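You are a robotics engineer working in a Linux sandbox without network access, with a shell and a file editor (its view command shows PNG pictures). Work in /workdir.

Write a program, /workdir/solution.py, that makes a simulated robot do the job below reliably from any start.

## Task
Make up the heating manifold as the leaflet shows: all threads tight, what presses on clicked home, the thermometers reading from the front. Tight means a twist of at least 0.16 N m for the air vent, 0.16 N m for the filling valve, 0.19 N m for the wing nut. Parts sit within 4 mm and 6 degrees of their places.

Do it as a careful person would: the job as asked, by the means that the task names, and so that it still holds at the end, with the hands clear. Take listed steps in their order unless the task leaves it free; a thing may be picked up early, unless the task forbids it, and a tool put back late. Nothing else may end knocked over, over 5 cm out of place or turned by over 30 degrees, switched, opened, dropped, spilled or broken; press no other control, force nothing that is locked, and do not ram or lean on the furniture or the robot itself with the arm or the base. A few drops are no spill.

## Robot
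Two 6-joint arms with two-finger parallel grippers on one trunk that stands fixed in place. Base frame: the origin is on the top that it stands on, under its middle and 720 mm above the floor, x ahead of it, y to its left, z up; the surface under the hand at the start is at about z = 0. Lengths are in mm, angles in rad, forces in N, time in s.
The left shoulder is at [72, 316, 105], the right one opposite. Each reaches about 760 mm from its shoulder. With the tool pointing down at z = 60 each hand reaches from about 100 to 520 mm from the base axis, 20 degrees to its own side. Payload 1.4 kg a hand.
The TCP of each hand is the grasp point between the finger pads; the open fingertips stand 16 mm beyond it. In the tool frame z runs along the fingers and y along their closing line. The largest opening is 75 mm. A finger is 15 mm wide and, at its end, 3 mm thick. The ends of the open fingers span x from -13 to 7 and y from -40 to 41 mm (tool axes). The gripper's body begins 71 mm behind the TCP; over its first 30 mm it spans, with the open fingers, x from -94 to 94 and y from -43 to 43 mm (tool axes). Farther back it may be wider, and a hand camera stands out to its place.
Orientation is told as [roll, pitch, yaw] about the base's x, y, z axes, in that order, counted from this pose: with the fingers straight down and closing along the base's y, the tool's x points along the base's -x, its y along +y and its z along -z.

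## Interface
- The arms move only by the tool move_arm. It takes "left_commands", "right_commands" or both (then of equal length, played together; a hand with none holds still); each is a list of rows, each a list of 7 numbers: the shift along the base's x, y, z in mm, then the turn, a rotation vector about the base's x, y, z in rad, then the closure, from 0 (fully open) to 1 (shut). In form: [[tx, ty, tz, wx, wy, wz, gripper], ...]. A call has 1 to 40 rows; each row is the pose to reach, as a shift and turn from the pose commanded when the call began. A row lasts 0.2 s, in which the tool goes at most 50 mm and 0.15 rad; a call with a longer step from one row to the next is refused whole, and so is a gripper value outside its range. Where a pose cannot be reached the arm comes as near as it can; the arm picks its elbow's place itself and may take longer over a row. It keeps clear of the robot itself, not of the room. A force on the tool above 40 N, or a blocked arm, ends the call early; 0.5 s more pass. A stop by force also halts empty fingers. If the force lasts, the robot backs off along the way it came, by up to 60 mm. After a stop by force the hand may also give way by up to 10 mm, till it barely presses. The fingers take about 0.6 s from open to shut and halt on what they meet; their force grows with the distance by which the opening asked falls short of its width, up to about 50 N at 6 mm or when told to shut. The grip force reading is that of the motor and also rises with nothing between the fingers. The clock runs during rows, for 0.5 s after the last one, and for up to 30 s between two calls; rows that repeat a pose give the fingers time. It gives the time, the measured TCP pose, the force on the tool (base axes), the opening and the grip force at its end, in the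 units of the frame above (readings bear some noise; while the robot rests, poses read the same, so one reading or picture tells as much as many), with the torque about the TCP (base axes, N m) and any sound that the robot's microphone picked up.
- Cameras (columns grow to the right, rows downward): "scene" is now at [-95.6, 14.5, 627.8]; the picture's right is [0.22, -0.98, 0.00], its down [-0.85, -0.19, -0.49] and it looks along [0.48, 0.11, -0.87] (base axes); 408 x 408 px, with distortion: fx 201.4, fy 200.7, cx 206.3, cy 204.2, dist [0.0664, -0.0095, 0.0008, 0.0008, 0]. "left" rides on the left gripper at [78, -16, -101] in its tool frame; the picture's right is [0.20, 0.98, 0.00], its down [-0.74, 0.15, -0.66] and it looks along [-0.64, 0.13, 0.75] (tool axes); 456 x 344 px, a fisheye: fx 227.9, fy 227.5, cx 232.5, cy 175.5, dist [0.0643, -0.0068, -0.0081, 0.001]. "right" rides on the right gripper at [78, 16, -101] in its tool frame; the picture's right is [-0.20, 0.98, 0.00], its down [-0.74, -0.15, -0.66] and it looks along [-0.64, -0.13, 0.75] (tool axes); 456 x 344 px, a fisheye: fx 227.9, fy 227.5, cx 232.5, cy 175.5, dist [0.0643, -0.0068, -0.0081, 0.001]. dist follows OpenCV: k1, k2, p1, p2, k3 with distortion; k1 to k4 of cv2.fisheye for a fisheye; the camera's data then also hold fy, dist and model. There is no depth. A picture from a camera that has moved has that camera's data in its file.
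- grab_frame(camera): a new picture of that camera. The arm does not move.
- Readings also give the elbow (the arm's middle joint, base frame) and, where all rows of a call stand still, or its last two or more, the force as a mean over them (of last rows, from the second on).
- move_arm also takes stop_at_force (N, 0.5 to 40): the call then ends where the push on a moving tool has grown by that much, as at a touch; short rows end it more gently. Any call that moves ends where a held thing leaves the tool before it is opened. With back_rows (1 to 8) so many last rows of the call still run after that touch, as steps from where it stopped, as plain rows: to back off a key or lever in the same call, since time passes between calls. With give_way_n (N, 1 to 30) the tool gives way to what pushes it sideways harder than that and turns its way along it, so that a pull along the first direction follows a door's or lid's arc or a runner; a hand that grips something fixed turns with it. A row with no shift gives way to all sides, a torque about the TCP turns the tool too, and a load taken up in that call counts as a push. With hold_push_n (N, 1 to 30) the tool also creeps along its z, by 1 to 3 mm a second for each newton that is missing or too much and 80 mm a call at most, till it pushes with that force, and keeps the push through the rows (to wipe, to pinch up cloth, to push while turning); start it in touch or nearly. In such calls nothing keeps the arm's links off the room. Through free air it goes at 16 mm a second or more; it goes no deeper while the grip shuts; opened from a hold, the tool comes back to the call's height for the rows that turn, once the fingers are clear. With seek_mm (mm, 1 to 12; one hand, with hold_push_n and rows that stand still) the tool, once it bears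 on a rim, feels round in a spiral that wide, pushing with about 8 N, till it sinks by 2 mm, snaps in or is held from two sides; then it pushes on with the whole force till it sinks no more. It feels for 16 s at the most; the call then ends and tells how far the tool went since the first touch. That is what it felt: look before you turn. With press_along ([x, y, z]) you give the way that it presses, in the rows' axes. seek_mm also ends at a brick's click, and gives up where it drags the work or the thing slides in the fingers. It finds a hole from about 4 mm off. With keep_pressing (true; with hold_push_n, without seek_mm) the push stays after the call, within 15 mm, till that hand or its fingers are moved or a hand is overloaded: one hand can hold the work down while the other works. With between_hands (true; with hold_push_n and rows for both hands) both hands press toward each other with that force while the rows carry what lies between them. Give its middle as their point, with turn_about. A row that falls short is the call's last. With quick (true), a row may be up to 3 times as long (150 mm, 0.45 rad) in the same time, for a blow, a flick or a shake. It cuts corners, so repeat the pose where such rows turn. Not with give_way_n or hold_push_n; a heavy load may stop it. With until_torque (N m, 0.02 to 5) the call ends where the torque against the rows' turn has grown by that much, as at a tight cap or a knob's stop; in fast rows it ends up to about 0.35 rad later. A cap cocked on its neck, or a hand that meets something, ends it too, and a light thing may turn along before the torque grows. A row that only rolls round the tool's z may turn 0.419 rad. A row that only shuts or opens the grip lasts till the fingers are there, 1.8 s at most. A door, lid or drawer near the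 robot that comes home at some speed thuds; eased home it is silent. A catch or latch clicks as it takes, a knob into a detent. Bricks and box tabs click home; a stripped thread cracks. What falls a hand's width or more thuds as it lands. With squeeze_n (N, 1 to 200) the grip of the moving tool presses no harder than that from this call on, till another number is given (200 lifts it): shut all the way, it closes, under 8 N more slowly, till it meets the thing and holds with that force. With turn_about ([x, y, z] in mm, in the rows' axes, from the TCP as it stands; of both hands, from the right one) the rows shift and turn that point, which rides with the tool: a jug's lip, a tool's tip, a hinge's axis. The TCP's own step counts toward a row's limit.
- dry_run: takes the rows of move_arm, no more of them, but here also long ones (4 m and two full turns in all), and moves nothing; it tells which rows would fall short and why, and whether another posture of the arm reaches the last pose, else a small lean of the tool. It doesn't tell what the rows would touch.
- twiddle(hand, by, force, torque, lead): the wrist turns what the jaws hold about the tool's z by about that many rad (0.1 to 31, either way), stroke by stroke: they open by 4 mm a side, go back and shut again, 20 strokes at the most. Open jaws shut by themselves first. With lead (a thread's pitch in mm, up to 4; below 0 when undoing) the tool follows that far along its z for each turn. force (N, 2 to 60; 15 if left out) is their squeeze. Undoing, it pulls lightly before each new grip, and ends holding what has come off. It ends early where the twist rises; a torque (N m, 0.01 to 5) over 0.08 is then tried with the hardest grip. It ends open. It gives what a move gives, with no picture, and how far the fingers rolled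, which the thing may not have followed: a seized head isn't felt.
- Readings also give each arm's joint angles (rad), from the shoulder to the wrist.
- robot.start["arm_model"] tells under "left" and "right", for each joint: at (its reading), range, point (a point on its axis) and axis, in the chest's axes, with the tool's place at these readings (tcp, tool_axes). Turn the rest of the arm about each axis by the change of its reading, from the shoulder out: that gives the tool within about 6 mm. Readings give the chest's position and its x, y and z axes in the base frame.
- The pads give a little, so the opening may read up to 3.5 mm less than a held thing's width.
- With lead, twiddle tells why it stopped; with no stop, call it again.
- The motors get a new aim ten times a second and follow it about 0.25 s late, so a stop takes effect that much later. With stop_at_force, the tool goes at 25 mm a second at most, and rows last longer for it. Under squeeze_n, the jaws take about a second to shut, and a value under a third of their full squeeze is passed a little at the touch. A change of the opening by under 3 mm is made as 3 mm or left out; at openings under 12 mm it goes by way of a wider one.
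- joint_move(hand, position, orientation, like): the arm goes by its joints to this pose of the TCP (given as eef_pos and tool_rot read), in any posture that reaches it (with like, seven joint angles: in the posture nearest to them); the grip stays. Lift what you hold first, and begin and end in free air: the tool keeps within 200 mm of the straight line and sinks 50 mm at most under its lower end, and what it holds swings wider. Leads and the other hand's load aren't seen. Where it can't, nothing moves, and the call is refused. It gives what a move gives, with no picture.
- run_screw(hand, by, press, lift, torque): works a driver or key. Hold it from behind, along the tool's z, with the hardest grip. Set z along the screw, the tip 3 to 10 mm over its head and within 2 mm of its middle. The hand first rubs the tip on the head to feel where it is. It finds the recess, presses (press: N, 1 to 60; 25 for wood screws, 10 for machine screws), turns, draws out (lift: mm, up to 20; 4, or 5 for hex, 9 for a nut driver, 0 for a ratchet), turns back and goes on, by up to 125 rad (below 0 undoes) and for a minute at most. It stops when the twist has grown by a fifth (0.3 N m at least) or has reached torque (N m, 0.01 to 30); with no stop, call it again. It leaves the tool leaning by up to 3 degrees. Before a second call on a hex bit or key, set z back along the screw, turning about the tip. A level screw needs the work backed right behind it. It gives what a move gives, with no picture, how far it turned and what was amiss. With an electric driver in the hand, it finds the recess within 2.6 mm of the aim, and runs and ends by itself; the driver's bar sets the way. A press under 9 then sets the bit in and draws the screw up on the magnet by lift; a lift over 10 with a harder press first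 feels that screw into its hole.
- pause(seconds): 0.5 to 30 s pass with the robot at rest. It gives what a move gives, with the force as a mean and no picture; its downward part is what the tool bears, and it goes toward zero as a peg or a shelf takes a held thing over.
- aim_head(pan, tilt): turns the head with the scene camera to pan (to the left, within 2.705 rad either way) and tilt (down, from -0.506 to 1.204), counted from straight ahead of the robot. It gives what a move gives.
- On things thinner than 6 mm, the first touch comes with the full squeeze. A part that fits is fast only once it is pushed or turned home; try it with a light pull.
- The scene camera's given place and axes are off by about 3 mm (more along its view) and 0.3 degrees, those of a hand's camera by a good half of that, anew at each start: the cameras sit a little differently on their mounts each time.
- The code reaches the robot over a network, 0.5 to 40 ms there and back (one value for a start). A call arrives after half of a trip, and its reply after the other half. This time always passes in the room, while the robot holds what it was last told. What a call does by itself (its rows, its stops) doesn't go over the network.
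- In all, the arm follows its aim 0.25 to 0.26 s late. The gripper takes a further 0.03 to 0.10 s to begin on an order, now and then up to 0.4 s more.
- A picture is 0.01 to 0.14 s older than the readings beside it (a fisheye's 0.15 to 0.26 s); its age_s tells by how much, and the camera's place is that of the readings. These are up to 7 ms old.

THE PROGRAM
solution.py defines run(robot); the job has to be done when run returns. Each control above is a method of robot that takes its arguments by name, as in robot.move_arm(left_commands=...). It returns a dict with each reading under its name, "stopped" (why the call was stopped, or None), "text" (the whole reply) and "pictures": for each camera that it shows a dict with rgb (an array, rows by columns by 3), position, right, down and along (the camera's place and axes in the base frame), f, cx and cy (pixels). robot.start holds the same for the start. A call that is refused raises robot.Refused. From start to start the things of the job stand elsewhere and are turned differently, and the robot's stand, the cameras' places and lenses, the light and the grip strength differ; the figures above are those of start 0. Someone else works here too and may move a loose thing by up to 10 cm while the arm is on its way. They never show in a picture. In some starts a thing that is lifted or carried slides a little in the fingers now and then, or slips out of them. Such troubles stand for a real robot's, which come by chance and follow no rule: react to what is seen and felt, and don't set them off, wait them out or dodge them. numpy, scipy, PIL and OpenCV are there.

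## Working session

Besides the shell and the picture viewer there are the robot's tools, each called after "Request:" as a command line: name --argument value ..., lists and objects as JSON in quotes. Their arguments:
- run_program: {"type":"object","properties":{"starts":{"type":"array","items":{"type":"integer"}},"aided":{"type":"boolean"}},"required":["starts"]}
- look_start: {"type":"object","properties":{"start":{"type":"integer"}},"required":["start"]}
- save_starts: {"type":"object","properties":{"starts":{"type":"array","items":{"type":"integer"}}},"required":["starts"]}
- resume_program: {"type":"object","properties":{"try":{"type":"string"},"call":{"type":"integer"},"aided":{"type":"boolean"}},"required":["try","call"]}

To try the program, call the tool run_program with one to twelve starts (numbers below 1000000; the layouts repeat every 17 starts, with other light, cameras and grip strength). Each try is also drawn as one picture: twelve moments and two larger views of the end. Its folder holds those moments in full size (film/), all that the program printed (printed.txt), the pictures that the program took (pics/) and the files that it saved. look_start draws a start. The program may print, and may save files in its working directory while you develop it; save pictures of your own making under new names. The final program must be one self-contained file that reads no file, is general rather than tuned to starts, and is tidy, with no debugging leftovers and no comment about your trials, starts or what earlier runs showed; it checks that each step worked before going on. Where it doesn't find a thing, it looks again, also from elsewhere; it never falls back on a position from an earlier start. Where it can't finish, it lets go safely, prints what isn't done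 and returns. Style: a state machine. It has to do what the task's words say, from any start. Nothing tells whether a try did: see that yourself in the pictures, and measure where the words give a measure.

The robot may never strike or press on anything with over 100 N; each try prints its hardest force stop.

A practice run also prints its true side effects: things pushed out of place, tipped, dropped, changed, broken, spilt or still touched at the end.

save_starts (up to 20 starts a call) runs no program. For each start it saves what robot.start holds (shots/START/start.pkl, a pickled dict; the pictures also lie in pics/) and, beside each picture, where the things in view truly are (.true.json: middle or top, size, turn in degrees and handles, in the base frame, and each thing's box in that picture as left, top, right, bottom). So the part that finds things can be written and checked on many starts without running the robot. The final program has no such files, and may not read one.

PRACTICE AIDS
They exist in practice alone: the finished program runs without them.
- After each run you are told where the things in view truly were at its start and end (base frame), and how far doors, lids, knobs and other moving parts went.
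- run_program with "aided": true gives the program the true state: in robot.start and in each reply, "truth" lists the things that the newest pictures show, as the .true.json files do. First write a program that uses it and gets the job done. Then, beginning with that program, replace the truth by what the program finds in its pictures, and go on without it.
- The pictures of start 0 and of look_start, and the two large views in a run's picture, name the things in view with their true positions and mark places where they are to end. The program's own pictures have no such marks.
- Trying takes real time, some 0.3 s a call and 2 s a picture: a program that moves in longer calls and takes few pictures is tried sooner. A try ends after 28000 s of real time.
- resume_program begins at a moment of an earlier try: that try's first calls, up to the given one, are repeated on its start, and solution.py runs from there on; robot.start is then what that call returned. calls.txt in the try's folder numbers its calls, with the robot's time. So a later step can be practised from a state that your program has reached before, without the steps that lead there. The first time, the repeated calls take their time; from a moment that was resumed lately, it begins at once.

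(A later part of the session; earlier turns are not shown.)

```bash
cd /workdir; cat src/f_arm.py
```

```text
# ---------------------------------------------------------------------------------------------- an arm

STIFFNESS = np.array([80e3, 80e3, 80e3, 10e3, 10e3, 10e3])
FLEX = np.array([1.0, 1.2, 2.5, 5.0, 5.0, 5.0]) * 1e-6
FRICTION = np.array([0.005, 0.008, 0.019, 0.0215, 0.0185, 0.0145])
SCATTER = np.array([0.0013, 0.008, 0.008, 0.003, 0.0022, 0.0025])
PLAY = np.array([0.0025, 0.0015, 0.001, 0.001, 0.001, 0.0015])
SCRUB_PUSH = 4.5
USUAL_ERROR = np.r_[np.zeros(6), 0, 0, -4, 0, -0.018, 0, 0.005, 0.008, 0.008]
ERROR_SPREAD = np.r_[0.012, 0.015, 0.02, 0.05, 0.035, 0.05, 10, 10, 4, 0.01, 0.008, 0.012, 0.004, 0.008, 0.006]


class Trouble(Exception):
    """A step didn't go as planned; the state machine decides how to go on."""


class NoWay(Trouble):
    """A place can't be come at; the arm is still in free air."""


class Unseen(Trouble):
    """The manifold is not where it was thought to be."""


def say(*words):
    print(*words, flush=True)


def reported_pose(reply, hand):
    roll, pitch, yaw = reply[hand + '_tool_rot']
    return pose(reply[hand + '_eef_pos'], rotation(yaw * EZ) @ rotation(pitch * EY) @ rotation(roll * EX) @ TOOL_DOWN)


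def roll_pitch_yaw(T):
    R = T[:3, :3] @ TOOL_DOWN
    return [math.atan2(R[2, 1], R[2, 2]), -math.asin(R[2, 0]), math.atan2(R[1, 0], R[0, 0])]


class Arm:
    """One arm: its readings, the error of those readings, and moves that allow for the joints' friction.

    Joint angles are as the motors read them; tool poses are true ones. error holds the joints' offsets, the shift
    and turn of the trunk, and the sag of three joints.
    """

    def __init__(self, robot, hand):
        self.robot, self.hand = robot, hand
        self.error, self.sense = USUAL_ERROR.copy(), np.zeros(6)
        self.mount = self.told_mount = inverse(reported_pose(robot.start, hand)) @ Picture(robot.start['pictures'][hand]).pose
        self.q = self.aim = backward(hand, reported_pose(robot.start, hand))
        self.opening, self.adrift = OPEN, True
        self.load, self.held, self.firm, self.heard = None, None, True, ''
        self.note(robot.start)

    def note(self, reply, aims=()):
        """Takes in the readings after a call that led through these aims."""
        q = refined(self.hand, np.delete(reply[self.hand + '_joint angles'], 2), reported_pose(reply, self.hand), 0.0004)
        middle, band = self.aim_for(q, 0) - q, self.friction(q)
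        for aim in aims:
            step = np.clip(self.q, aim - middle - band, aim - middle + band) - self.q
            self.sense, self.q = np.clip(self.sense + step / PLAY, -1, 1), self.q + step
        if not len(aims):
            self.sense = np.clip(self.sense + (q - self.q) / PLAY, -1, 1)
        self.q, self.reply = q, reply
        self.width, self.twist = reply[self.hand + '_width'], reply[self.hand + '_moment'][2]
        self.push = reply.get(self.hand + '_mean force', reply[self.hand + '_force'])[2]
        self.heard += str(reply.get('heard') or '')

    @staticmethod
    def deviation(q, error):
        fore, pitch = np.sin(q[..., 1] + q[..., 2] - CRANK), np.sin(q[..., 1:4].sum(-1))
        sag = np.zeros_like(q)
        sag[..., 1:4] = error[12:] * np.stack([np.sin(q[..., 1]) + 0.6 * fore, fore + 0.33 * pitch, pitch], -1)
        return error[:6] + sag

    def slackened(self):
        """The joint angles less the play that the last movement has left and the flex under the load."""
        return self.q - PLAY * self.sense - FLEX * self.bearing(self.q)

    def tool(self, q=None, error=None, links=False):
        q, error = self.slackened() if q is None else q, self.error if error is None else error
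        T, centres = forward(self.hand, q + self.deviation(q, error), True)
        trunk = self.trunk(error)
        return (trunk @ T, apply(trunk, centres)) if links else trunk @ T

    @staticmethod
    def trunk(error):
        return nudged(shift(z=CHEST), error[6:12]) @ shift(z=-CHEST)

    def joints(self, T):
        q = backward(self.hand, inverse(self.trunk(self.error)) @ T)
        return q - self.deviation(q, self.error)

    def near_joints(self, T):
        """Joint angles that put the TCP at T, with the tool leaning outward where the wrist can't bend far enough."""
        T = np.array(T)
        for _ in range(5):
            q = self.joints(T)
            excess = np.clip(np.maximum(q[..., 3] - HIGHEST[3] + 0.07, 0.2 * (LOWEST[2] + 0.07 - q[..., 2])), 0, 0.3)
            turn = SIDE[self.hand] * q[..., 0]
            axis = np.cross(np.stack([np.sin(turn), -np.cos(turn), 0 * turn], -1)[..., None, :], -np.eye(3))
            lean = 0.6 * excess[..., None, None]
            T[..., :3, :3] = (np.eye(3) + np.sin(lean) * axis + (1 - np.cos(lean)) * axis @ axis) @ T[..., :3, :3]
        return self.joints(T)

    def rows(self, aims, opening, step=44.0):
        """Rows for move_arm that lead from the present aim through these aims, and the aim of each row."""
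        dense = [self.aim]
        for goal in aims:
            for count in itertools.count(1):
                piece = np.linspace(dense[-1], goal, count + 1)
                T = forward(self.hand, piece)
                if (np.linalg.norm(np.diff(T[:, :3, 3], axis=0), axis=1).max() < step
                        and np.linalg.norm(np.diff(T[:, :3, :3], axis=0), axis=(1, 2)).max() < step / 230):
                    break
            dense += list(piece[1:])
        T = forward(self.hand, np.array(dense))
        steps = np.array([difference(A, T[0]) for A in T])
        for before, step in zip(steps, steps[1:]):
            if length(step[3:] - before[3:]) > pi:
                step[3:] -= 2 * pi * unit(step[3:])
        return [[*map(float, step), 1 - opening / OPEN] for step in steps[1:]], dense[1:]

    def send(self, aims, opening=None, rest=0, step=44.0, **options):
        """Leads the motors' aim through the given joint angles, then lets rest rows pass."""
        self.opening = self.opening if opening is None else float(np.clip(opening, 0, OPEN))
        aims = [np.clip(q, LOWEST + 0.004, HIGHEST - 0.004) for q in aims]
        aims += aims[-1:] * rest
        while aims:
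            rows, aims = self.rows(aims, self.opening, step)
            count = next((k for k, row in enumerate(rows) if k == 40 or length(row[3:6]) > 2.9), len(rows))
            self.note(self.robot.move_arm(**{self.hand + '_commands': rows[:count]}, **options), aims[:count])
            if self.reply['stopped'] or 'short' in self.reply['text']:
                self.aim, self.adrift = self.q, True
                raise Trouble(f"the {self.hand} arm was stopped ({self.reply['stopped'] or 'it fell short'})")
            self.aim, aims = aims[count - 1], aims[count:]

    def would_pass(self, path):
        """Whether the robot's own guard lets the arm follow this path."""
        rows = self.rows(path, self.opening, 70.0)[0]
        rows = rows[::-1][::math.ceil(len(rows) / 40)][::-1]
        try:
            return 'short' not in self.robot.dry_run(**{self.hand + '_commands': rows})['text']
        except self.robot.Refused:
            return False

    def anchor(self):
        """Sets the motors' aim outright: move_arm only shifts it, and after a stop or a long way it is not quite known."""
        aim = np.clip(self.aim_for(self.q, 0) if self.adrift else self.aim, LOWEST + 0.01, HIGHEST - 0.01)
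        T, self.adrift = forward(self.hand, aim), False
        try:
            self.note(self.robot.joint_move(hand=self.hand, position=T[:3, 3].tolist(), orientation=roll_pitch_yaw(T),
                                            like=np.insert(aim, 2, 0).tolist()))
            self.aim = aim
        except self.robot.Refused as refusal:
            say('trouble:', refusal)

    def back_off(self, height, opening):
        """After a stop: eases off, sets the fingers and goes straight up."""
        self.anchor()
        self.grip(opening)
        self.rise(height)

    def torques(self, q, force, point, torque=(0, 0, 0)):
        """The joints' torques (N mm) with which the tool exerts a force at this point of its own, and a torque."""
        lever = forward(self.hand, q)[:3, :3] @ point
        return jacobian(self.hand, q).T @ np.r_[force, np.cross(lever, force) + torque]

    def lead(self, q, force, point, torque=(0, 0, 0)):
        """How far the aim must run ahead of q for the tool to exert them without moving."""
        return self.torques(q, force, point, torque) * (1 / STIFFNESS + FLEX)

    def bearing(self, q):
        """The joints' torques that carry the load."""
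        if self.load is None:
            return np.zeros(6)
        return self.torques(q, self.load.kind.weight * EZ, apply(self.held, self.load.kind.middle))

    def friction(self, q):
        """How far each joint lags behind its aim; at the shoulder this grows with the weight that it bears."""
        weight = abs(sin(q[1]) + 0.6 * sin(q[1] + q[2] - CRANK) + 0.2 * sin(q[1:4].sum()))
        return FRICTION + np.eye(6)[1] * 0.016 * weight

    def aim_for(self, q, way):
        """The aim that brings the joints to q when they move this way (-1, 0 or 1 each)."""
        band = self.friction(q)
        return q + self.bearing(q) / STIFFNESS + way * band - 0.2 * (band - FRICTION)

    def follow(self, path, opening=None, rest=3, step=44.0, exact=False):
        """Moves along a path of postures, each joint's aim running ahead by its lag; exact takes that up before each leg."""
        aims, last, way = [], self.q, np.zeros(6)
        for q in path:
            q = q + FLEX * self.bearing(q)
            before, way = way, np.where(np.abs(q - last) > 0.004, np.sign(q - last), 0)
            aims += [self.aim_for(last, 0.8 * way)] * int(exact and (way != before).any()) + [self.aim_for(q, way)]
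            last = q
        self.send(aims, opening, rest, step)

    def jog(self, steps, extra=0.0):
        """A small move of some joints, while the others stay at rest in the middle of their friction."""
        start, way = self.q, np.sign(steps)
        count = int(np.abs(steps).max() / 0.012) + 2
        self.send([self.aim_for(start + t * steps, way * min(1.0, 0.75 + t)) + t * way * extra
                   for t in np.linspace(0, 1, count)], rest=3)

    def raised(self, q, heights):
        """The postures with the TCP at these heights straight above that of q; far out, only shoulder and wrist move."""
        start, postures = forward(self.hand, q)[:3, 3], np.tile(q, (len(heights), 1))
        outward = (start - arm_base(self.hand)) * (1, 1, 0)
        if length(outward) < 190:
            return backward(self.hand, np.array([shift(z=h) @ forward(self.hand, q) for h in heights]))
        outward = unit(outward)
        for _ in range(4):
            T, centres = forward(self.hand, postures, True)
            miss = start + np.outer(heights, EZ) - T[:, :3, 3]
            shoulder, knuckle = (T[:, :3, 3] - centres[:, k] for k in (0, 2))
            postures[:, 1] -= miss[:, 2] / np.maximum(shoulder @ outward, 90)
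            miss = start - forward(self.hand, postures)[:, :3, 3]
            postures[:, 3] -= miss @ outward / np.maximum(-knuckle[:, 2], 150)
            postures[:, 3] = np.minimum(postures[:, 3], max(q[3], HIGHEST[3] - 0.04))
        return postures

    def correction(self, goal, point, slack):
        """Joint steps that bring the tool to goal, and the miss that remains if only the shoulder moves.

        point is the tool's point that matters most, slack what may be missed there (3 shifts, 3 turns). The shoulder
        is always free, as it makes the last way down; other joints move only where that is worth their scatter.
        """
        lowered, offset = self.slackened(), shift(*point)
        for _ in range(3):
            lowered[1] += (goal @ offset - self.tool(lowered) @ offset)[2, 3] / self.sink(lowered, point)
        T = self.tool(lowered)
        J = self.rates(lowered, point)
        miss = difference(goal @ offset, T @ offset)
        A, b, best = J / slack[:, None], miss / slack, (np.inf, None)
        for mask in itertools.product((0, 1), (1,), (0, 1), (0, 1), (0, 1), (0, 1)):
            steps = np.linalg.solve((A.T @ A) * np.outer(mask, mask) + np.eye(6) * 50, (A.T @ b) * mask)
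            noise = (np.delete(A, 2, 0) * SCATTER * mask)[:, [0, 2, 3, 4, 5]]
            cost = length(b - A @ steps) ** 2 + (noise ** 2).sum() + 0.15 * sum(mask)
            best = min(best, (cost, steps), key=lambda pair: pair[0])
        return best[1] + lowered - self.slackened(), miss

    def rates(self, q, point):
        """The shift of a point of the tool and the tool's turn for a unit step of each joint."""
        J = jacobian(self.hand, q)
        J[:3] += np.cross(J[3:].T, forward(self.hand, q)[:3, :3] @ point).T
        return J

    def sink(self, q, point):
        """How far a point of the tool moves up for a unit step of the shoulder."""
        T, centres = forward(self.hand, q, True)
        return -max(float((apply(T, point) - centres[0]) @ unit(centres[0] - arm_base(self.hand))), 60.0)

    def approach(self, goal, point, slack, above, opening=None):
        """From over goal, comes straight down till the tool is this far above it."""
        q, height = self.slackened() + self.correction(goal, point, slack)[0], (self.tool() - goal)[2, 3]
        self.follow(self.raised(q, np.linspace(height, above, int(abs(height - above) / 15) + 2)), opening, step=14.0, exact=True)

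    def rise(self, height, opening=None):
        heights = np.linspace(0, height, int(height / 12) + 2)[1:]
        self.follow(self.raised(self.slackened(), heights), opening, step=16.0, exact=True)

    def steer(self, goal, point, slack, tries=6):
        """Trims the posture until lowering the shoulder alone leads to goal. Gives the miss that remains."""
        extra = np.zeros(6)
        for _ in range(tries):
            steps, miss = self.correction(goal, point, slack)
            steps[1], start = 0, self.q
            if not steps.any() or length(miss / slack) < 1:
                return miss
            below = (goal - self.tool(self.slackened() + steps))[2] @ (*point, 1)
            steps[1] = (below > -1) * (below + 3) / self.sink(self.q, point)
            self.jog(steps + PLAY * (np.sign(steps) - self.sense) * (steps != 0), extra)
            stuck = (steps != 0) & ((self.q - start) * np.sign(steps) < 0.4 * np.abs(steps))
            extra = np.where(stuck, extra + 0.18 * FRICTION, extra / 2)
        return self.correction(goal, point, slack)[1]

    def lower(self, height, point, within=1.5):
        """Lowers a point of the tool to this height with the shoulder alone; gives how far above it stays."""
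        for attempt in range(3):
            above = apply(self.tool(), point)[2] - height
            if above < within or attempt == 2:
                return above
            self.jog(np.eye(6)[1] * above / -self.sink(self.q, point), 0.005 * attempt)

    def scrub(self, point, radius, turn, first):
        """Rubs the load to and fro on the rim that it rests on, with the wrist; says whether it has sunk in.

        The strokes form a star of this radius that begins at the heading first; turn is a wiggle about the upright.
        """
        centre, drag, top = self.q, 1.2, None
        J = self.rates(centre, point)
        wrist = np.vstack([np.zeros((3, 3)), np.linalg.pinv(J[[0, 1, 5], 3:] * [[1], [1], [100]], 0.02) * (1, 1, 100)])
        for k in range(11):
            reach = (radius + 0.45 * drag + 0.5) * (k > 0)
            azimuth = first + (k - 1) * 0.8 * pi + (k > 5) * 0.2 * pi
            start, goal = self.q, centre + wrist @ (reach * cos(azimuth), reach * sin(azimuth), turn * (k % 3 - 1))
            goal[:3] = start[:3]
            stroke, way = (J[:3] @ (goal - start)) * (1, 1, 0), np.tanh((goal - start) / 0.003) + np.eye(6)[1]
            force = drag * unit(stroke) * (k > 0) - SCRUB_PUSH * EZ
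            lead = self.torques(start, force, point) / STIFFNESS
            self.send([self.aim_for(start + t * (goal - start), way) + lead for t in (0.25, 0.5, 0.75, 1)], rest=1)
            height, short = apply(self.tool(), point)[2], (J[:3] @ (goal - self.q)) @ unit(stroke)
            log('     scrub', k, 'at', (J[:3] @ (self.q - centre)), 'short', short, 'drag', drag, 'F', self.push)
            top = height if top is None else top
            if height < top - 3:
                break
            drag = float(np.clip(drag + 0.17 * short * (k > 0), 0.3, 7))
        self.send([self.aim_for(np.r_[self.q[:3], centre[3:]], np.eye(6)[1])], rest=2)
        return height < top - 3

    def bear_down(self, point, most):
        """Pushes the load straight down, harder and harder till it is heard to snap home, and eases off again."""
        q = self.q
        for force in np.arange(8, most + 4, 3):
            self.send([self.aim_for(q, 0) + self.lead(q, -force * EZ, point)], rest=3)
            log('     press', force, 'F', self.push, 'z', apply(self.tool(), point)[2], self.heard)
            if self.snapped() or self.push > most:
                break
        q = self.q - FLEX * self.torques(self.q, -force * EZ, point)
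        self.send([self.aim_for(q, 0) + self.lead(q, -f * EZ, point) for f in np.linspace(force, 0, 5)], rest=2)

    def snapped(self):
        return 'snap' in self.heard or 'click' in self.heard

    def grip(self, opening):
        self.send([self.aim_for(self.q, 0)], opening, rest=3)

    def look(self):
        """A picture from the hand's camera, with the camera's true pose and the hand's own shape."""
        picture = Picture(self.robot.grab_frame(camera=self.hand)['pictures'][self.hand])
        self.q = refined(self.hand, self.q, picture.pose @ inverse(self.told_mount), 0.001)
        picture.arm, picture.q, picture.opening = self, self.slackened(), self.width
        picture.update()
        return picture

    def find_mount(self, pictures):
        """Measures where the camera really sits on the hand, from how it sees the fingers."""
        steps = []
        for picture in pictures:
            shape, T = picture.hand[0]
            fit = fit_edges(picture, shape, T, information([2.5] * 3 + [0.003] * 3), ground=ANY, spans=(12, 8, 5, 3, 2))
            if fit.support > 0.7:
                steps.append(difference(inverse(fit.pose), self.mount))
        if steps:
            self.mount = nudged(self.mount, np.median(steps, 0))


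class Calibration:
    """Fits the errors of both arms' readings to what their cameras have seen.

    sightings are (picture, Fit) of the plate. landmarks are parts at rest, each with the height of its middle and a
    list of (picture, ray); the rays must meet at that height. The arms share all errors but the joints' offsets.
    """

    def __init__(self, arms):
        self.arms, self.sightings, self.landmarks = arms, [], []
        self.usual, self.spread = (np.r_[v[:6], v] for v in (USUAL_ERROR, ERROR_SPREAD))
        self.errors = self.usual.copy()

    def share(self, arm, errors):
        first = 6 * self.arms.index(arm)
        return np.r_[errors[first:first + 6], errors[12:]]

    def solve(self, plate):
        steps = self.spread * 1e-3
        for _ in range(3):
            @functools.lru_cache(None)
            def cameras(view):
                return np.array([view.arm.tool(view.q, self.share(view.arm, self.errors + step))
                                 for step in (0, *np.diag(steps))]) @ view.arm.mount

            terms = []
            for view, fit in self.sightings:
                seen = inverse(cameras(view)) @ plate
                J = np.array([difference(T, seen[0]) for T in seen[1:]]).T / steps
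                spread = 4 * fit.cov + J[:, :12] @ J[:, :12].T * 0.0015 ** 2 + np.diag([0.2] * 3 + [6e-6] * 3)
                terms.append((J, difference(fit.pose, seen[0]), np.linalg.inv(spread)))
            for height, views in self.landmarks:
                T = np.array([cameras(view) for view, _ in views])
                rays = np.einsum('neij,nj->nei', T[..., :3, :3], np.array([ray for _, ray in views]))
                p = (T[..., :3, 3] + rays * (height - T[..., 2:3, 3]) / rays[..., 2:])[..., :2]
                for spot in p - p.mean(0):
                    terms.append(((spot[1:] - spot[0]).T / steps, -spot[0], np.eye(2) / 1.3 ** 2))
            matrix = np.diag(1 / self.spread ** 2)
            vector = matrix @ (self.usual - self.errors)
            for J, miss, weight in terms:
                weight = weight / max(1.0, math.sqrt(miss @ weight @ miss / len(miss)) / 2)
                matrix, vector = matrix + J.T @ weight @ J, vector + J.T @ weight @ miss
            self.errors = self.errors + np.linalg.solve(matrix, vector)
        for arm in self.arms:
            arm.error = self.share(arm, self.errors)
```

```bash
cd /workdir; cat src/h_plan.py src/e_kin.py
```

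```text
# ------------------------------------------------------------------------------------------- planning

HOVER = 45.0
REGRASP_COST = 4.0
BENCH_HALF = 530.0


class Move:
    """One pick and place: the arm, the part, the number of the grasp and the opening before it.

    stops are the poses in which the part may be set down on the bench; they are None if it goes to its place.
    """

    def __init__(self, arm, part, number, opening, stops, cost):
        self.arm, self.part, self.number, self.opening, self.stops, self.cost = arm, part, number, opening, stops, cost


def load_points(arm):
    return None if arm.load is None else apply(arm.held, arm.load.kind.hull)


def column(arm, T, heights):
    """The postures with the tool at these heights above T."""
    return arm.near_joints(np.array([shift(z=h) @ T for h in heights]))


def posture_cost(arm, T):
    """How awkward it is to work with the tool at T; infinite where the arm can't."""
    q = arm.joints(T)
    room = leeway(q)
    return np.where(room > 0.04, 1.5 * ramp(-room, -0.2, -0.04) ** 2 + ramp(-q[..., 2], -0.85, -0.4) ** 2
                    + 2 * (1 + T[..., 2, 2]), np.inf)


def bench_cost(kind, T, numbers=slice(None)):
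    """For grasps of a part that rests at T: how near the hand comes to the bench, and how lopsided it holds."""
    tools, widths, loose = T @ kind.grasps[numbers], kind.widths[numbers], kind.loose[numbers]
    cost = np.full(len(tools), np.inf)
    suited = np.where(loose, abs(T[2, 2] - kind.rests[-1][2, 2]) < 0.5, np.abs(tools[:, 2, 1]) < (0.55 if kind.round else 0.2))
    index = np.nonzero(suited & (tools[:, 2, 2] < -0.4))[0]
    for width in np.unique(widths[index]):
        some = index[widths[index] == width]
        balls = hand_balls('right', round(min(width + 16, OPEN)))
        height = apply(tools[some], balls[:, :3])[..., 2] - balls[:, 3]
        tips, body = height[:, balls[:, 2] > -12].min(1), height[:, balls[:, 2] <= -12].min(1)
        cost[some] = np.where((tips > 0.5) & (body > 2.5), 2 * ramp(-body, -14, -2.5) ** 2 + ramp(-tips, -3, 0), np.inf)
    return cost + 8 * tools[:, 2, 1] ** 2 + 4.0 * loose


def view_cost(T):
    """How poorly the camera tells where a part lies between the fingers, when it looks along the bench."""
    return 2 * ramp(-T[..., 2, :3] @ unit(CAMERA * (1, 0, 1)), -0.55, -0.2) ** 2


def mount_cost(arm, kind, T):
    """Beyond posture_cost: pressing and turning go best with the wrist above the work, and turning with it wound back."""
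    cost = posture_cost(arm, T) + 1.5 * ramp(-arm.joints(T)[..., 2], -0.95, -0.5) ** 2
    if kind.joint != 'lay':
        wrist = TOOL * T[..., :2, 2] + (kind.joint == 'press') * TOOL_OFFSET * T[..., :2, 0]
        cost = cost + (np.linalg.norm(wrist, axis=-1) / 55) ** 4
    if kind.joint == 'screw':
        cost = cost + 0.4 * (SIDE[arm.hand] * arm.joints(T)[..., 5] - LOWEST[5])
    return cost


class Planner:
    """Chooses grasps, places to set a part down on the way, and paths."""

    def __init__(self, room):
        self.room, self.barred = room, []
        self.random = np.random.default_rng(1)
        self.views = self.random.uniform([-1.5, -0.6, 0.6, 0.0, 0.8, -1.9], [1.7, 1.1, 2.3, 1.45, 2.34, 1.9], (24000, 6))

    def route(self, arm, goal, opening, beyond=()):
        """A clear path to the posture goal, or None. The robot's guard has to let it pass, and the postures beyond it."""
        start, load = arm.q, load_points(arm)
        ends = self.room.clearance(arm, np.array([start, goal]), opening, load=load)
        if ends[1] < 0 or leeway(goal) < 0.02:
            return None
        swing = np.array([550, 550, 450, 300, 250, 130]) + (0 if load is None else np.abs(load).max())

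        def clear(a, b, ample):
            q = np.linspace(a, b, int(np.abs(b - a) @ swing / 22) + 3)
            gaps, most, slope = (ends, 16.0, 0.04) if ample else (np.minimum(ends, 5), 8.0, 0.015)
            need = np.min([np.full(len(q), most)] + [gap - 2 + slope * np.abs(q - end) @ swing
                                                     for gap, end in zip(gaps, (start, goal))], 0)
            return all((self.room.clearance(arm, q[k::4], opening, load=load) > need[k::4]).all() for k in (2, 0, 1, 3))

        def lifted(q, height):
            return column(arm, arm.tool(q), [height])[0]

        def trials():
            yield []
            for height in (40, 80, 130, 190):
                up = [lifted(q, max(15.0, height + 70 - arm.tool(q)[2, 3])) for q in (start, goal)]
                yield from ([up[1]], [up[0]], up)
            for _ in range(40):
                up = [lifted(q, self.random.uniform(20, 160)) for q in (start, goal)]
                via = (up[0] + up[1]) / 2 + self.random.normal(0, 1, 6) * (0.35, 0.2, 0.3, 0.3, 0.3, 0.5)
                yield [up[0], via, up[1]]

        refusals = 0
        for ample in (True, False):
            for vias in trials():
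                path = [start, *(np.clip(q, LOWEST + 0.05, HIGHEST - 0.05) for q in vias), goal]
                if all(clear(a, b, ample) for a, b in zip(path, path[1:])):
                    if arm.would_pass(path[1:] + list(beyond)):
                        return path[1:]
                    refusals += 1
                    if refusals > 4:
                        return None
        return None

    def room_cost(self, arm, T, opening, part, width, present):
        """How tight it is for the hand to come down to T, close to this width on the part and go up again.

        It is infinite where the hand would touch anything; present says whether the part is in the open fingers' way.
        """
        q = arm.raised(arm.joints(T), (0, 15, 30, HOVER))
        if any(other is arm and np.abs(posture - q[0]).max() < 0.2 for other, posture in self.barred):
            return np.inf
        gap = self.room.clearance(arm, q, opening, None if present else part, tips=6.0).min()
        if gap < 1 or leeway(q).min() < 0.02 or self.room.clearance(arm, q[:2], width, part, tips=6.0).min() < 0.5:
            return np.inf
        return 3 * ramp(-gap, -7, -1) ** 2

    def best_tool(self, arm, tools, cost, part, width, spares, present=False, most=10):
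        """Of these tool poses, each with a cost so far, the one that is best with the room it finds.

        Gives its whole cost, its number and the best opening; that is width and one of the spares, the first if it can.
        """
        best = np.inf, None, None
        for k in np.argsort(cost)[:most]:
            for rank, opening in enumerate(np.minimum(width + np.array(spares), OPEN)):
                if cost[k] + 0.4 * rank < best[0]:
                    total = cost[k] + 0.4 * rank + self.room_cost(arm, tools[k], opening, part, width, present)
                    best = (total, k, opening) if total < best[0] else best
        return best

    def placing(self, arm, part, targets, grip, width, final, most=24):
        """Of the poses in which the part may be set down with this grasp, the number of the best and its cost."""
        tools = targets @ grip
        cost = mount_cost(arm, part.kind, tools) if final else posture_cost(arm, tools) + 8 * tools[:, 2, 1] ** 2
        cost, k, _ = self.best_tool(arm, tools, cost, part, width, [12], most=most)
        return k, cost

    def margins(self, part, poses):
        """How much room there is to spare around the part in each of these poses on the bench."""
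        room = self.room
        hull = apply(poses, part.kind.hull[:16 + int(part.kind.size.max() / 7)])
        gaps = [room.gap(hull.reshape(-1, 3), part, 50.0, bench=False).reshape(hull.shape[:2]), room.from_bars(hull) - 30,
                BENCH_HALF - np.abs(hull[..., 1] - room.plate.pose[1, 3]), hull[..., 0] - 20]
        gaps += [np.linalg.norm(hull[..., :2] - foot[:2], axis=2) - 105 for foot in (*map(arm_base, SIDE), 0 * EX)]
        return np.min(gaps, (0, 2), initial=50)

    def stations(self, part, rests):
        """Free places on the bench for the part in each of these ways to rest, with a cost for each."""
        kind, room, bulky = part.kind, self.room, part.kind.size.max() > 300
        spots = np.array([(x, y, 0.0) for x in range(130, 531, 25) for y in range(-550, 551, 25)])
        reach = np.min([np.linalg.norm(spots[:, :2] - arm_base(hand)[:2], axis=1) for hand in SIDE], 0)
        gap = np.minimum(room.gap(spots + 20 * EZ, part, 110.0, bench=False), room.from_bars(spots) - 25)
        gap -= kind.size[:2].min() / 2
        keep = (reach > (150 if bulky else 190)) & (reach < 440) & (gap > (7 if bulky else 22)) & room.on_bench(spots)
        spots, poses, costs = spots[keep][np.argsort(-gap[keep])], [], []
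        for rest in rests:
            chosen = []
            for yaw in [0] if kind.alike and rest is kind.rests[0] else np.arange(0, 2 * pi, pi / (12 if bulky else 6)):
                T = np.array([shift(*spot) @ spin(EZ, yaw) @ rest for spot in spots]).reshape(-1, 4, 4)
                gap, first = self.margins(part, T), len(chosen)
                for k in np.argsort(-gap, kind='stable'):
                    if gap[k] > 7 and all(length((T[k] - other)[:2, 3]) > 45 for other, _ in chosen[first:]):
                        chosen.append((T[k], 1.5 * ramp(-gap[k], -50, -14) ** 2 + 3 * ramp(-gap[k], -14, -7)))
            poses.append(np.array([T for T, _ in chosen]).reshape(-1, 4, 4))
            costs += [cost + length((T - part.pose)[:2, 3]) / 600 + 3.0 * (not kind.round and rest is not kind.rests[0])
                      for T, cost in chosen]
        return poses, np.array(costs)

    def visit_costs(self, kind, poses, families=slice(None)):
        """For each arm, pose (all resting alike) and family of grasps: the cost of working there, were nothing in the way."""
        costs = np.full((len(self.room.arms), len(poses), kind.family.max() + 1), np.inf)
        base = bench_cost(kind, poses[0])
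        usable = np.nonzero((base < np.inf) & np.isin(kind.family, np.arange(costs.shape[2])[families]))[0]
        for a, arm in enumerate(self.room.arms):
            cost = posture_cost(arm, poses[:, None] @ kind.grasps[usable]) + base[usable]
            for k, family in enumerate(kind.family[usable]):
                costs[a, :, family] = np.minimum(costs[a, :, family], cost[:, k])
        return costs

    @staticmethod
    def cheapest_way(kind, poses, visits, tolls, mounts, least):
        """The cost and the steps (arm, place, family) from place 0 to the goal (place -1), with least to two stops.

        A part may be stood up leaning a little, that is with the tool placed as for a steeper family.
        """
        steeper = [np.arange(len(kind.steeper))]
        for _ in kind.leaning_costs[1:]:
            steeper.append(kind.steeper[steeper[-1]])
        steeper, lying = np.array(steeper), poses[:, 2, 2] < 0.7
        extra = np.where(np.outer(lying, kind.leaning_costs), np.inf, kind.leaning_costs)
        leaning = visits[..., steeper] + extra[..., None]
        drops, onward, values = leaning.min(2), [mounts], []
        for _ in range(2):
            values.append((visits + onward[-1][:, None]).min((0, 2)) + tolls)
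            onward.append((drops + values[-1][:, None]).min(1))
        totals = [(visits[:, 0] + cost).min() if stops >= least else np.inf for stops, cost in enumerate(onward)]
        steps, place = [], 0
        for stops in range(int(np.argmin(totals)), -1, -1):
            a, family = np.unravel_index(np.argmin(visits[:, place] + onward[stops]), mounts.shape)
            steps.append((a, place, family))
            place = int(np.argmin(drops[a, :, family] + values[stops - 1])) if stops else -1
            steps.append((a, place, steeper[np.argmin(leaning[a, place, :, family]) if stops else 0, family]))
        return min(totals), steps

    def plan(self, part, goal, least=0):
        """The next move on the part's cheapest way to its goal with at least so many stops, or None.

        The way is first sought as if nothing stood about; then the room at each of its steps is checked.
        """
        kind, arms = part.kind, self.room.arms
        goals, poses, tolls, loose = goal @ kind.turns, part.pose[None], np.array([np.inf]), kind.loose[kind.first]
        mounts = np.full((len(arms), len(loose)), np.inf)
        mounts[:, ~loose] = [mount_cost(arm, kind, goals[:, None] @ kind.grasps[kind.first[~loose]]).min(0) for arm in arms]
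        visits, checked, widened = self.visit_costs(kind, poses), {}, False
        for _ in range(500):
            total, steps = self.cheapest_way(kind, poses, visits, tolls, mounts, least)
            if total > REGRASP_COST + 2 and not widened:
                stations, costs = self.stations(part, kind.rests[:1] + kind.rests[1:][-1:])
                start = np.where(loose, visits[:, 0].min(0), 0)
                useful = start <= min(np.sort(start[loose])[:60].max(initial=0), 99)
                visits = np.concatenate([visits] + [self.visit_costs(kind, T, useful) for T in stations if len(T)], 1)
                poses, tolls, widened = np.concatenate([poses] + stations), np.r_[tolls, costs + REGRASP_COST], True
                continue
            if total == np.inf:
                break
            unchecked = [step for step in steps if step not in checked]
            if not unchecked:
                (a, _, _), (_, place, family) = steps[:2]
                number, opening = checked[steps[0]]
                tools = poses[place] @ kind.grasps[kind.family == family]
                return Move(arms[a], part, number, opening, None if place < 0 else tools @ inverse(kind.grasps[number]), total)
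            a, place, family = step = unchecked[0]
            members, width = np.nonzero(kind.family == family)[0], kind.widths[kind.first[family]]
            if place < 0:
                checked[step], mounts[a, family] = self.placing(arms[a], part, goals, kind.grasps[members[0]], width, True)
                continue
            tools = poses[place] @ kind.grasps[members]
            cost = posture_cost(arms[a], tools) + bench_cost(kind, poses[place], members) + view_cost(tools) * (place == 0)
            for hand, tool in part.failures * (place == 0):
                alike = np.linalg.norm(tools[:, :3, :3] - tool[:3, :3], axis=(1, 2)) < 0.5
                cost = cost + 3.0 * alike * (hand == arms[a].hand)
            visits[a, place, family], k, opening = self.best_tool(arms[a], tools, cost, part, width, [22, 14], place == 0)
            checked[step] = None if k is None else (members[k], opening)
        return None

    def viewpoints(self, arm, picture, points):
        """Postures in free air, and for each how well its camera would see each of the points (0 to 1)."""
        T = arm.tool(self.views)
        camera = T @ arm.mount
        keep = (T[:, 2, 3] > 135) & (T[:, 2, 2] < -0.55) & (camera[:, 2, 3] > 190) & (camera[:, 2, 3] < 330)
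        q, camera = self.views[keep], camera[keep]
        sweep = Sweep(picture, [])
        sweep.open = cv2.erode(sweep.open.astype(np.uint8), np.ones((11, 11), np.uint8), borderValue=0) > 0
        p = apply(inverse(camera), points).astype(np.float32)
        distance = np.linalg.norm(p, axis=2)
        steep = (camera[:, 2, 3, None] - points[:, 2]) / distance
        return q, sweep.shows(picture.pixels(p)) * ramp(-distance, -440, -310) * ramp(steep, 0.45, 0.65)


# ----------------------------------------------------------------------------------------- kinematics

LOWEST = np.array([-2.583, -1.535, 0.30, -1.535, 0.035, -2.059])
HIGHEST = np.array([3.019, 2.059, 3.054, 1.535, 3.106, 2.059])
UPPER_ARM, FOREARM, CRANK = 264.0, math.hypot(245, 60), math.atan2(60, 245)
WRIST, TOOL, TOOL_OFFSET, CHEST = 74.0, 166.2, 44.0, 105.1


def arm_base(hand):
    return np.array([60.0, -300.0 * SIDE[hand], CHEST])


def forward(hand, q, links=False):
    """Tool poses for joint angles (..., 6); with links, also shoulder, elbow and the two wrist centres."""
    side, q = SIDE[hand], np.moveaxis(np.asarray(q, float), -1, 0)[..., None]
    radial = np.cos(q[0]) * EX + np.sin(side * q[0]) * EY
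    across = np.cos(q[0]) * EY - np.sin(side * q[0]) * EX

    def leaning(angle):
        return np.sin(angle) * radial + np.cos(angle) * EZ

    pitch, swing, roll = q[1] + q[2] + q[3], side * (pi / 2 - q[4]), side * q[5]
    shoulder = arm_base(hand) + 20 * radial
    elbow = shoulder + UPPER_ARM * leaning(q[1])
    knuckle = elbow + FOREARM * leaning(q[1] + q[2] - CRANK)
    wrist = knuckle + WRIST * leaning(pitch)
    z, x = np.cos(swing) * leaning(pitch) + np.sin(swing) * across, leaning(pitch + pi / 2)
    x = np.cos(roll) * x + np.sin(roll) * np.cross(z, x)
    T = np.zeros(z.shape[:-1] + (4, 4))
    T[..., :3, :] = np.stack([x, np.cross(z, x), z, wrist + TOOL * z + TOOL_OFFSET * x], -1)
    T[..., 3, 3] = 1
    return (T, np.stack([shoulder, elbow, knuckle, wrist], -2)) if links else T


def backward(hand, T):
    """Joint angles for tool poses (..., 4, 4); a pose out of reach gives an elbow angle beyond its range."""
    side, x, z = SIDE[hand], T[..., :3, 0], T[..., :3, 2]
    w = T[..., :3, 3] - TOOL * z - TOOL_OFFSET * x - arm_base(hand)
    turn = np.arctan2(w[..., 1], w[..., 0])
    c, s = np.cos(turn), np.sin(turn)
    swing = np.arcsin(np.clip(c * z[..., 1] - s * z[..., 0], -1, 1))
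    pitch = np.arctan2(c * z[..., 0] + s * z[..., 1], z[..., 2]) % (2 * pi)
    u, v = np.hypot(w[..., 0], w[..., 1]) - 20 - WRIST * np.sin(pitch), w[..., 2] - WRIST * np.cos(pitch)
    bend = np.arccos(np.clip((u * u + v * v - UPPER_ARM ** 2 - FOREARM ** 2) / (2 * UPPER_ARM * FOREARM), -1, 1))
    lift = np.arctan2(u, v) - np.arctan2(FOREARM * np.sin(bend), UPPER_ARM + FOREARM * np.cos(bend))
    x0 = np.stack([np.cos(pitch) * c, np.cos(pitch) * s, -np.sin(pitch)], -1)
    roll = np.arctan2((x * np.cross(z, x0)).sum(-1), (x * x0).sum(-1))
    return np.stack([side * turn, lift, bend + CRANK, pitch - lift - bend - CRANK, pi / 2 - side * swing, side * roll], -1)


def leeway(q):
    """How far the nearest joint is from the end of its range."""
    return np.minimum(q - LOWEST, HIGHEST - q).min(-1)


def refined(hand, q, T, spread):
    """The joint angles that best suit two rounded readings: the angles q, good to this spread, and the tool pose T."""
    scale = np.repeat([0.05, 0.0004], 3)
    J = jacobian(hand, q) / scale[:, None]
    return q + np.linalg.solve(J.T @ J + np.eye(6) / spread ** 2, J.T @ (difference(T, forward(hand, q)) / scale))


def jacobian(hand, q):
    """Shift of the TCP and turn of the tool for a unit step of each joint."""
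    T = forward(hand, q + np.vstack([np.zeros(6), np.eye(6) * 1e-5]))
    return np.array([difference(step, T[0]) for step in T[1:]]).T / 1e-5
```

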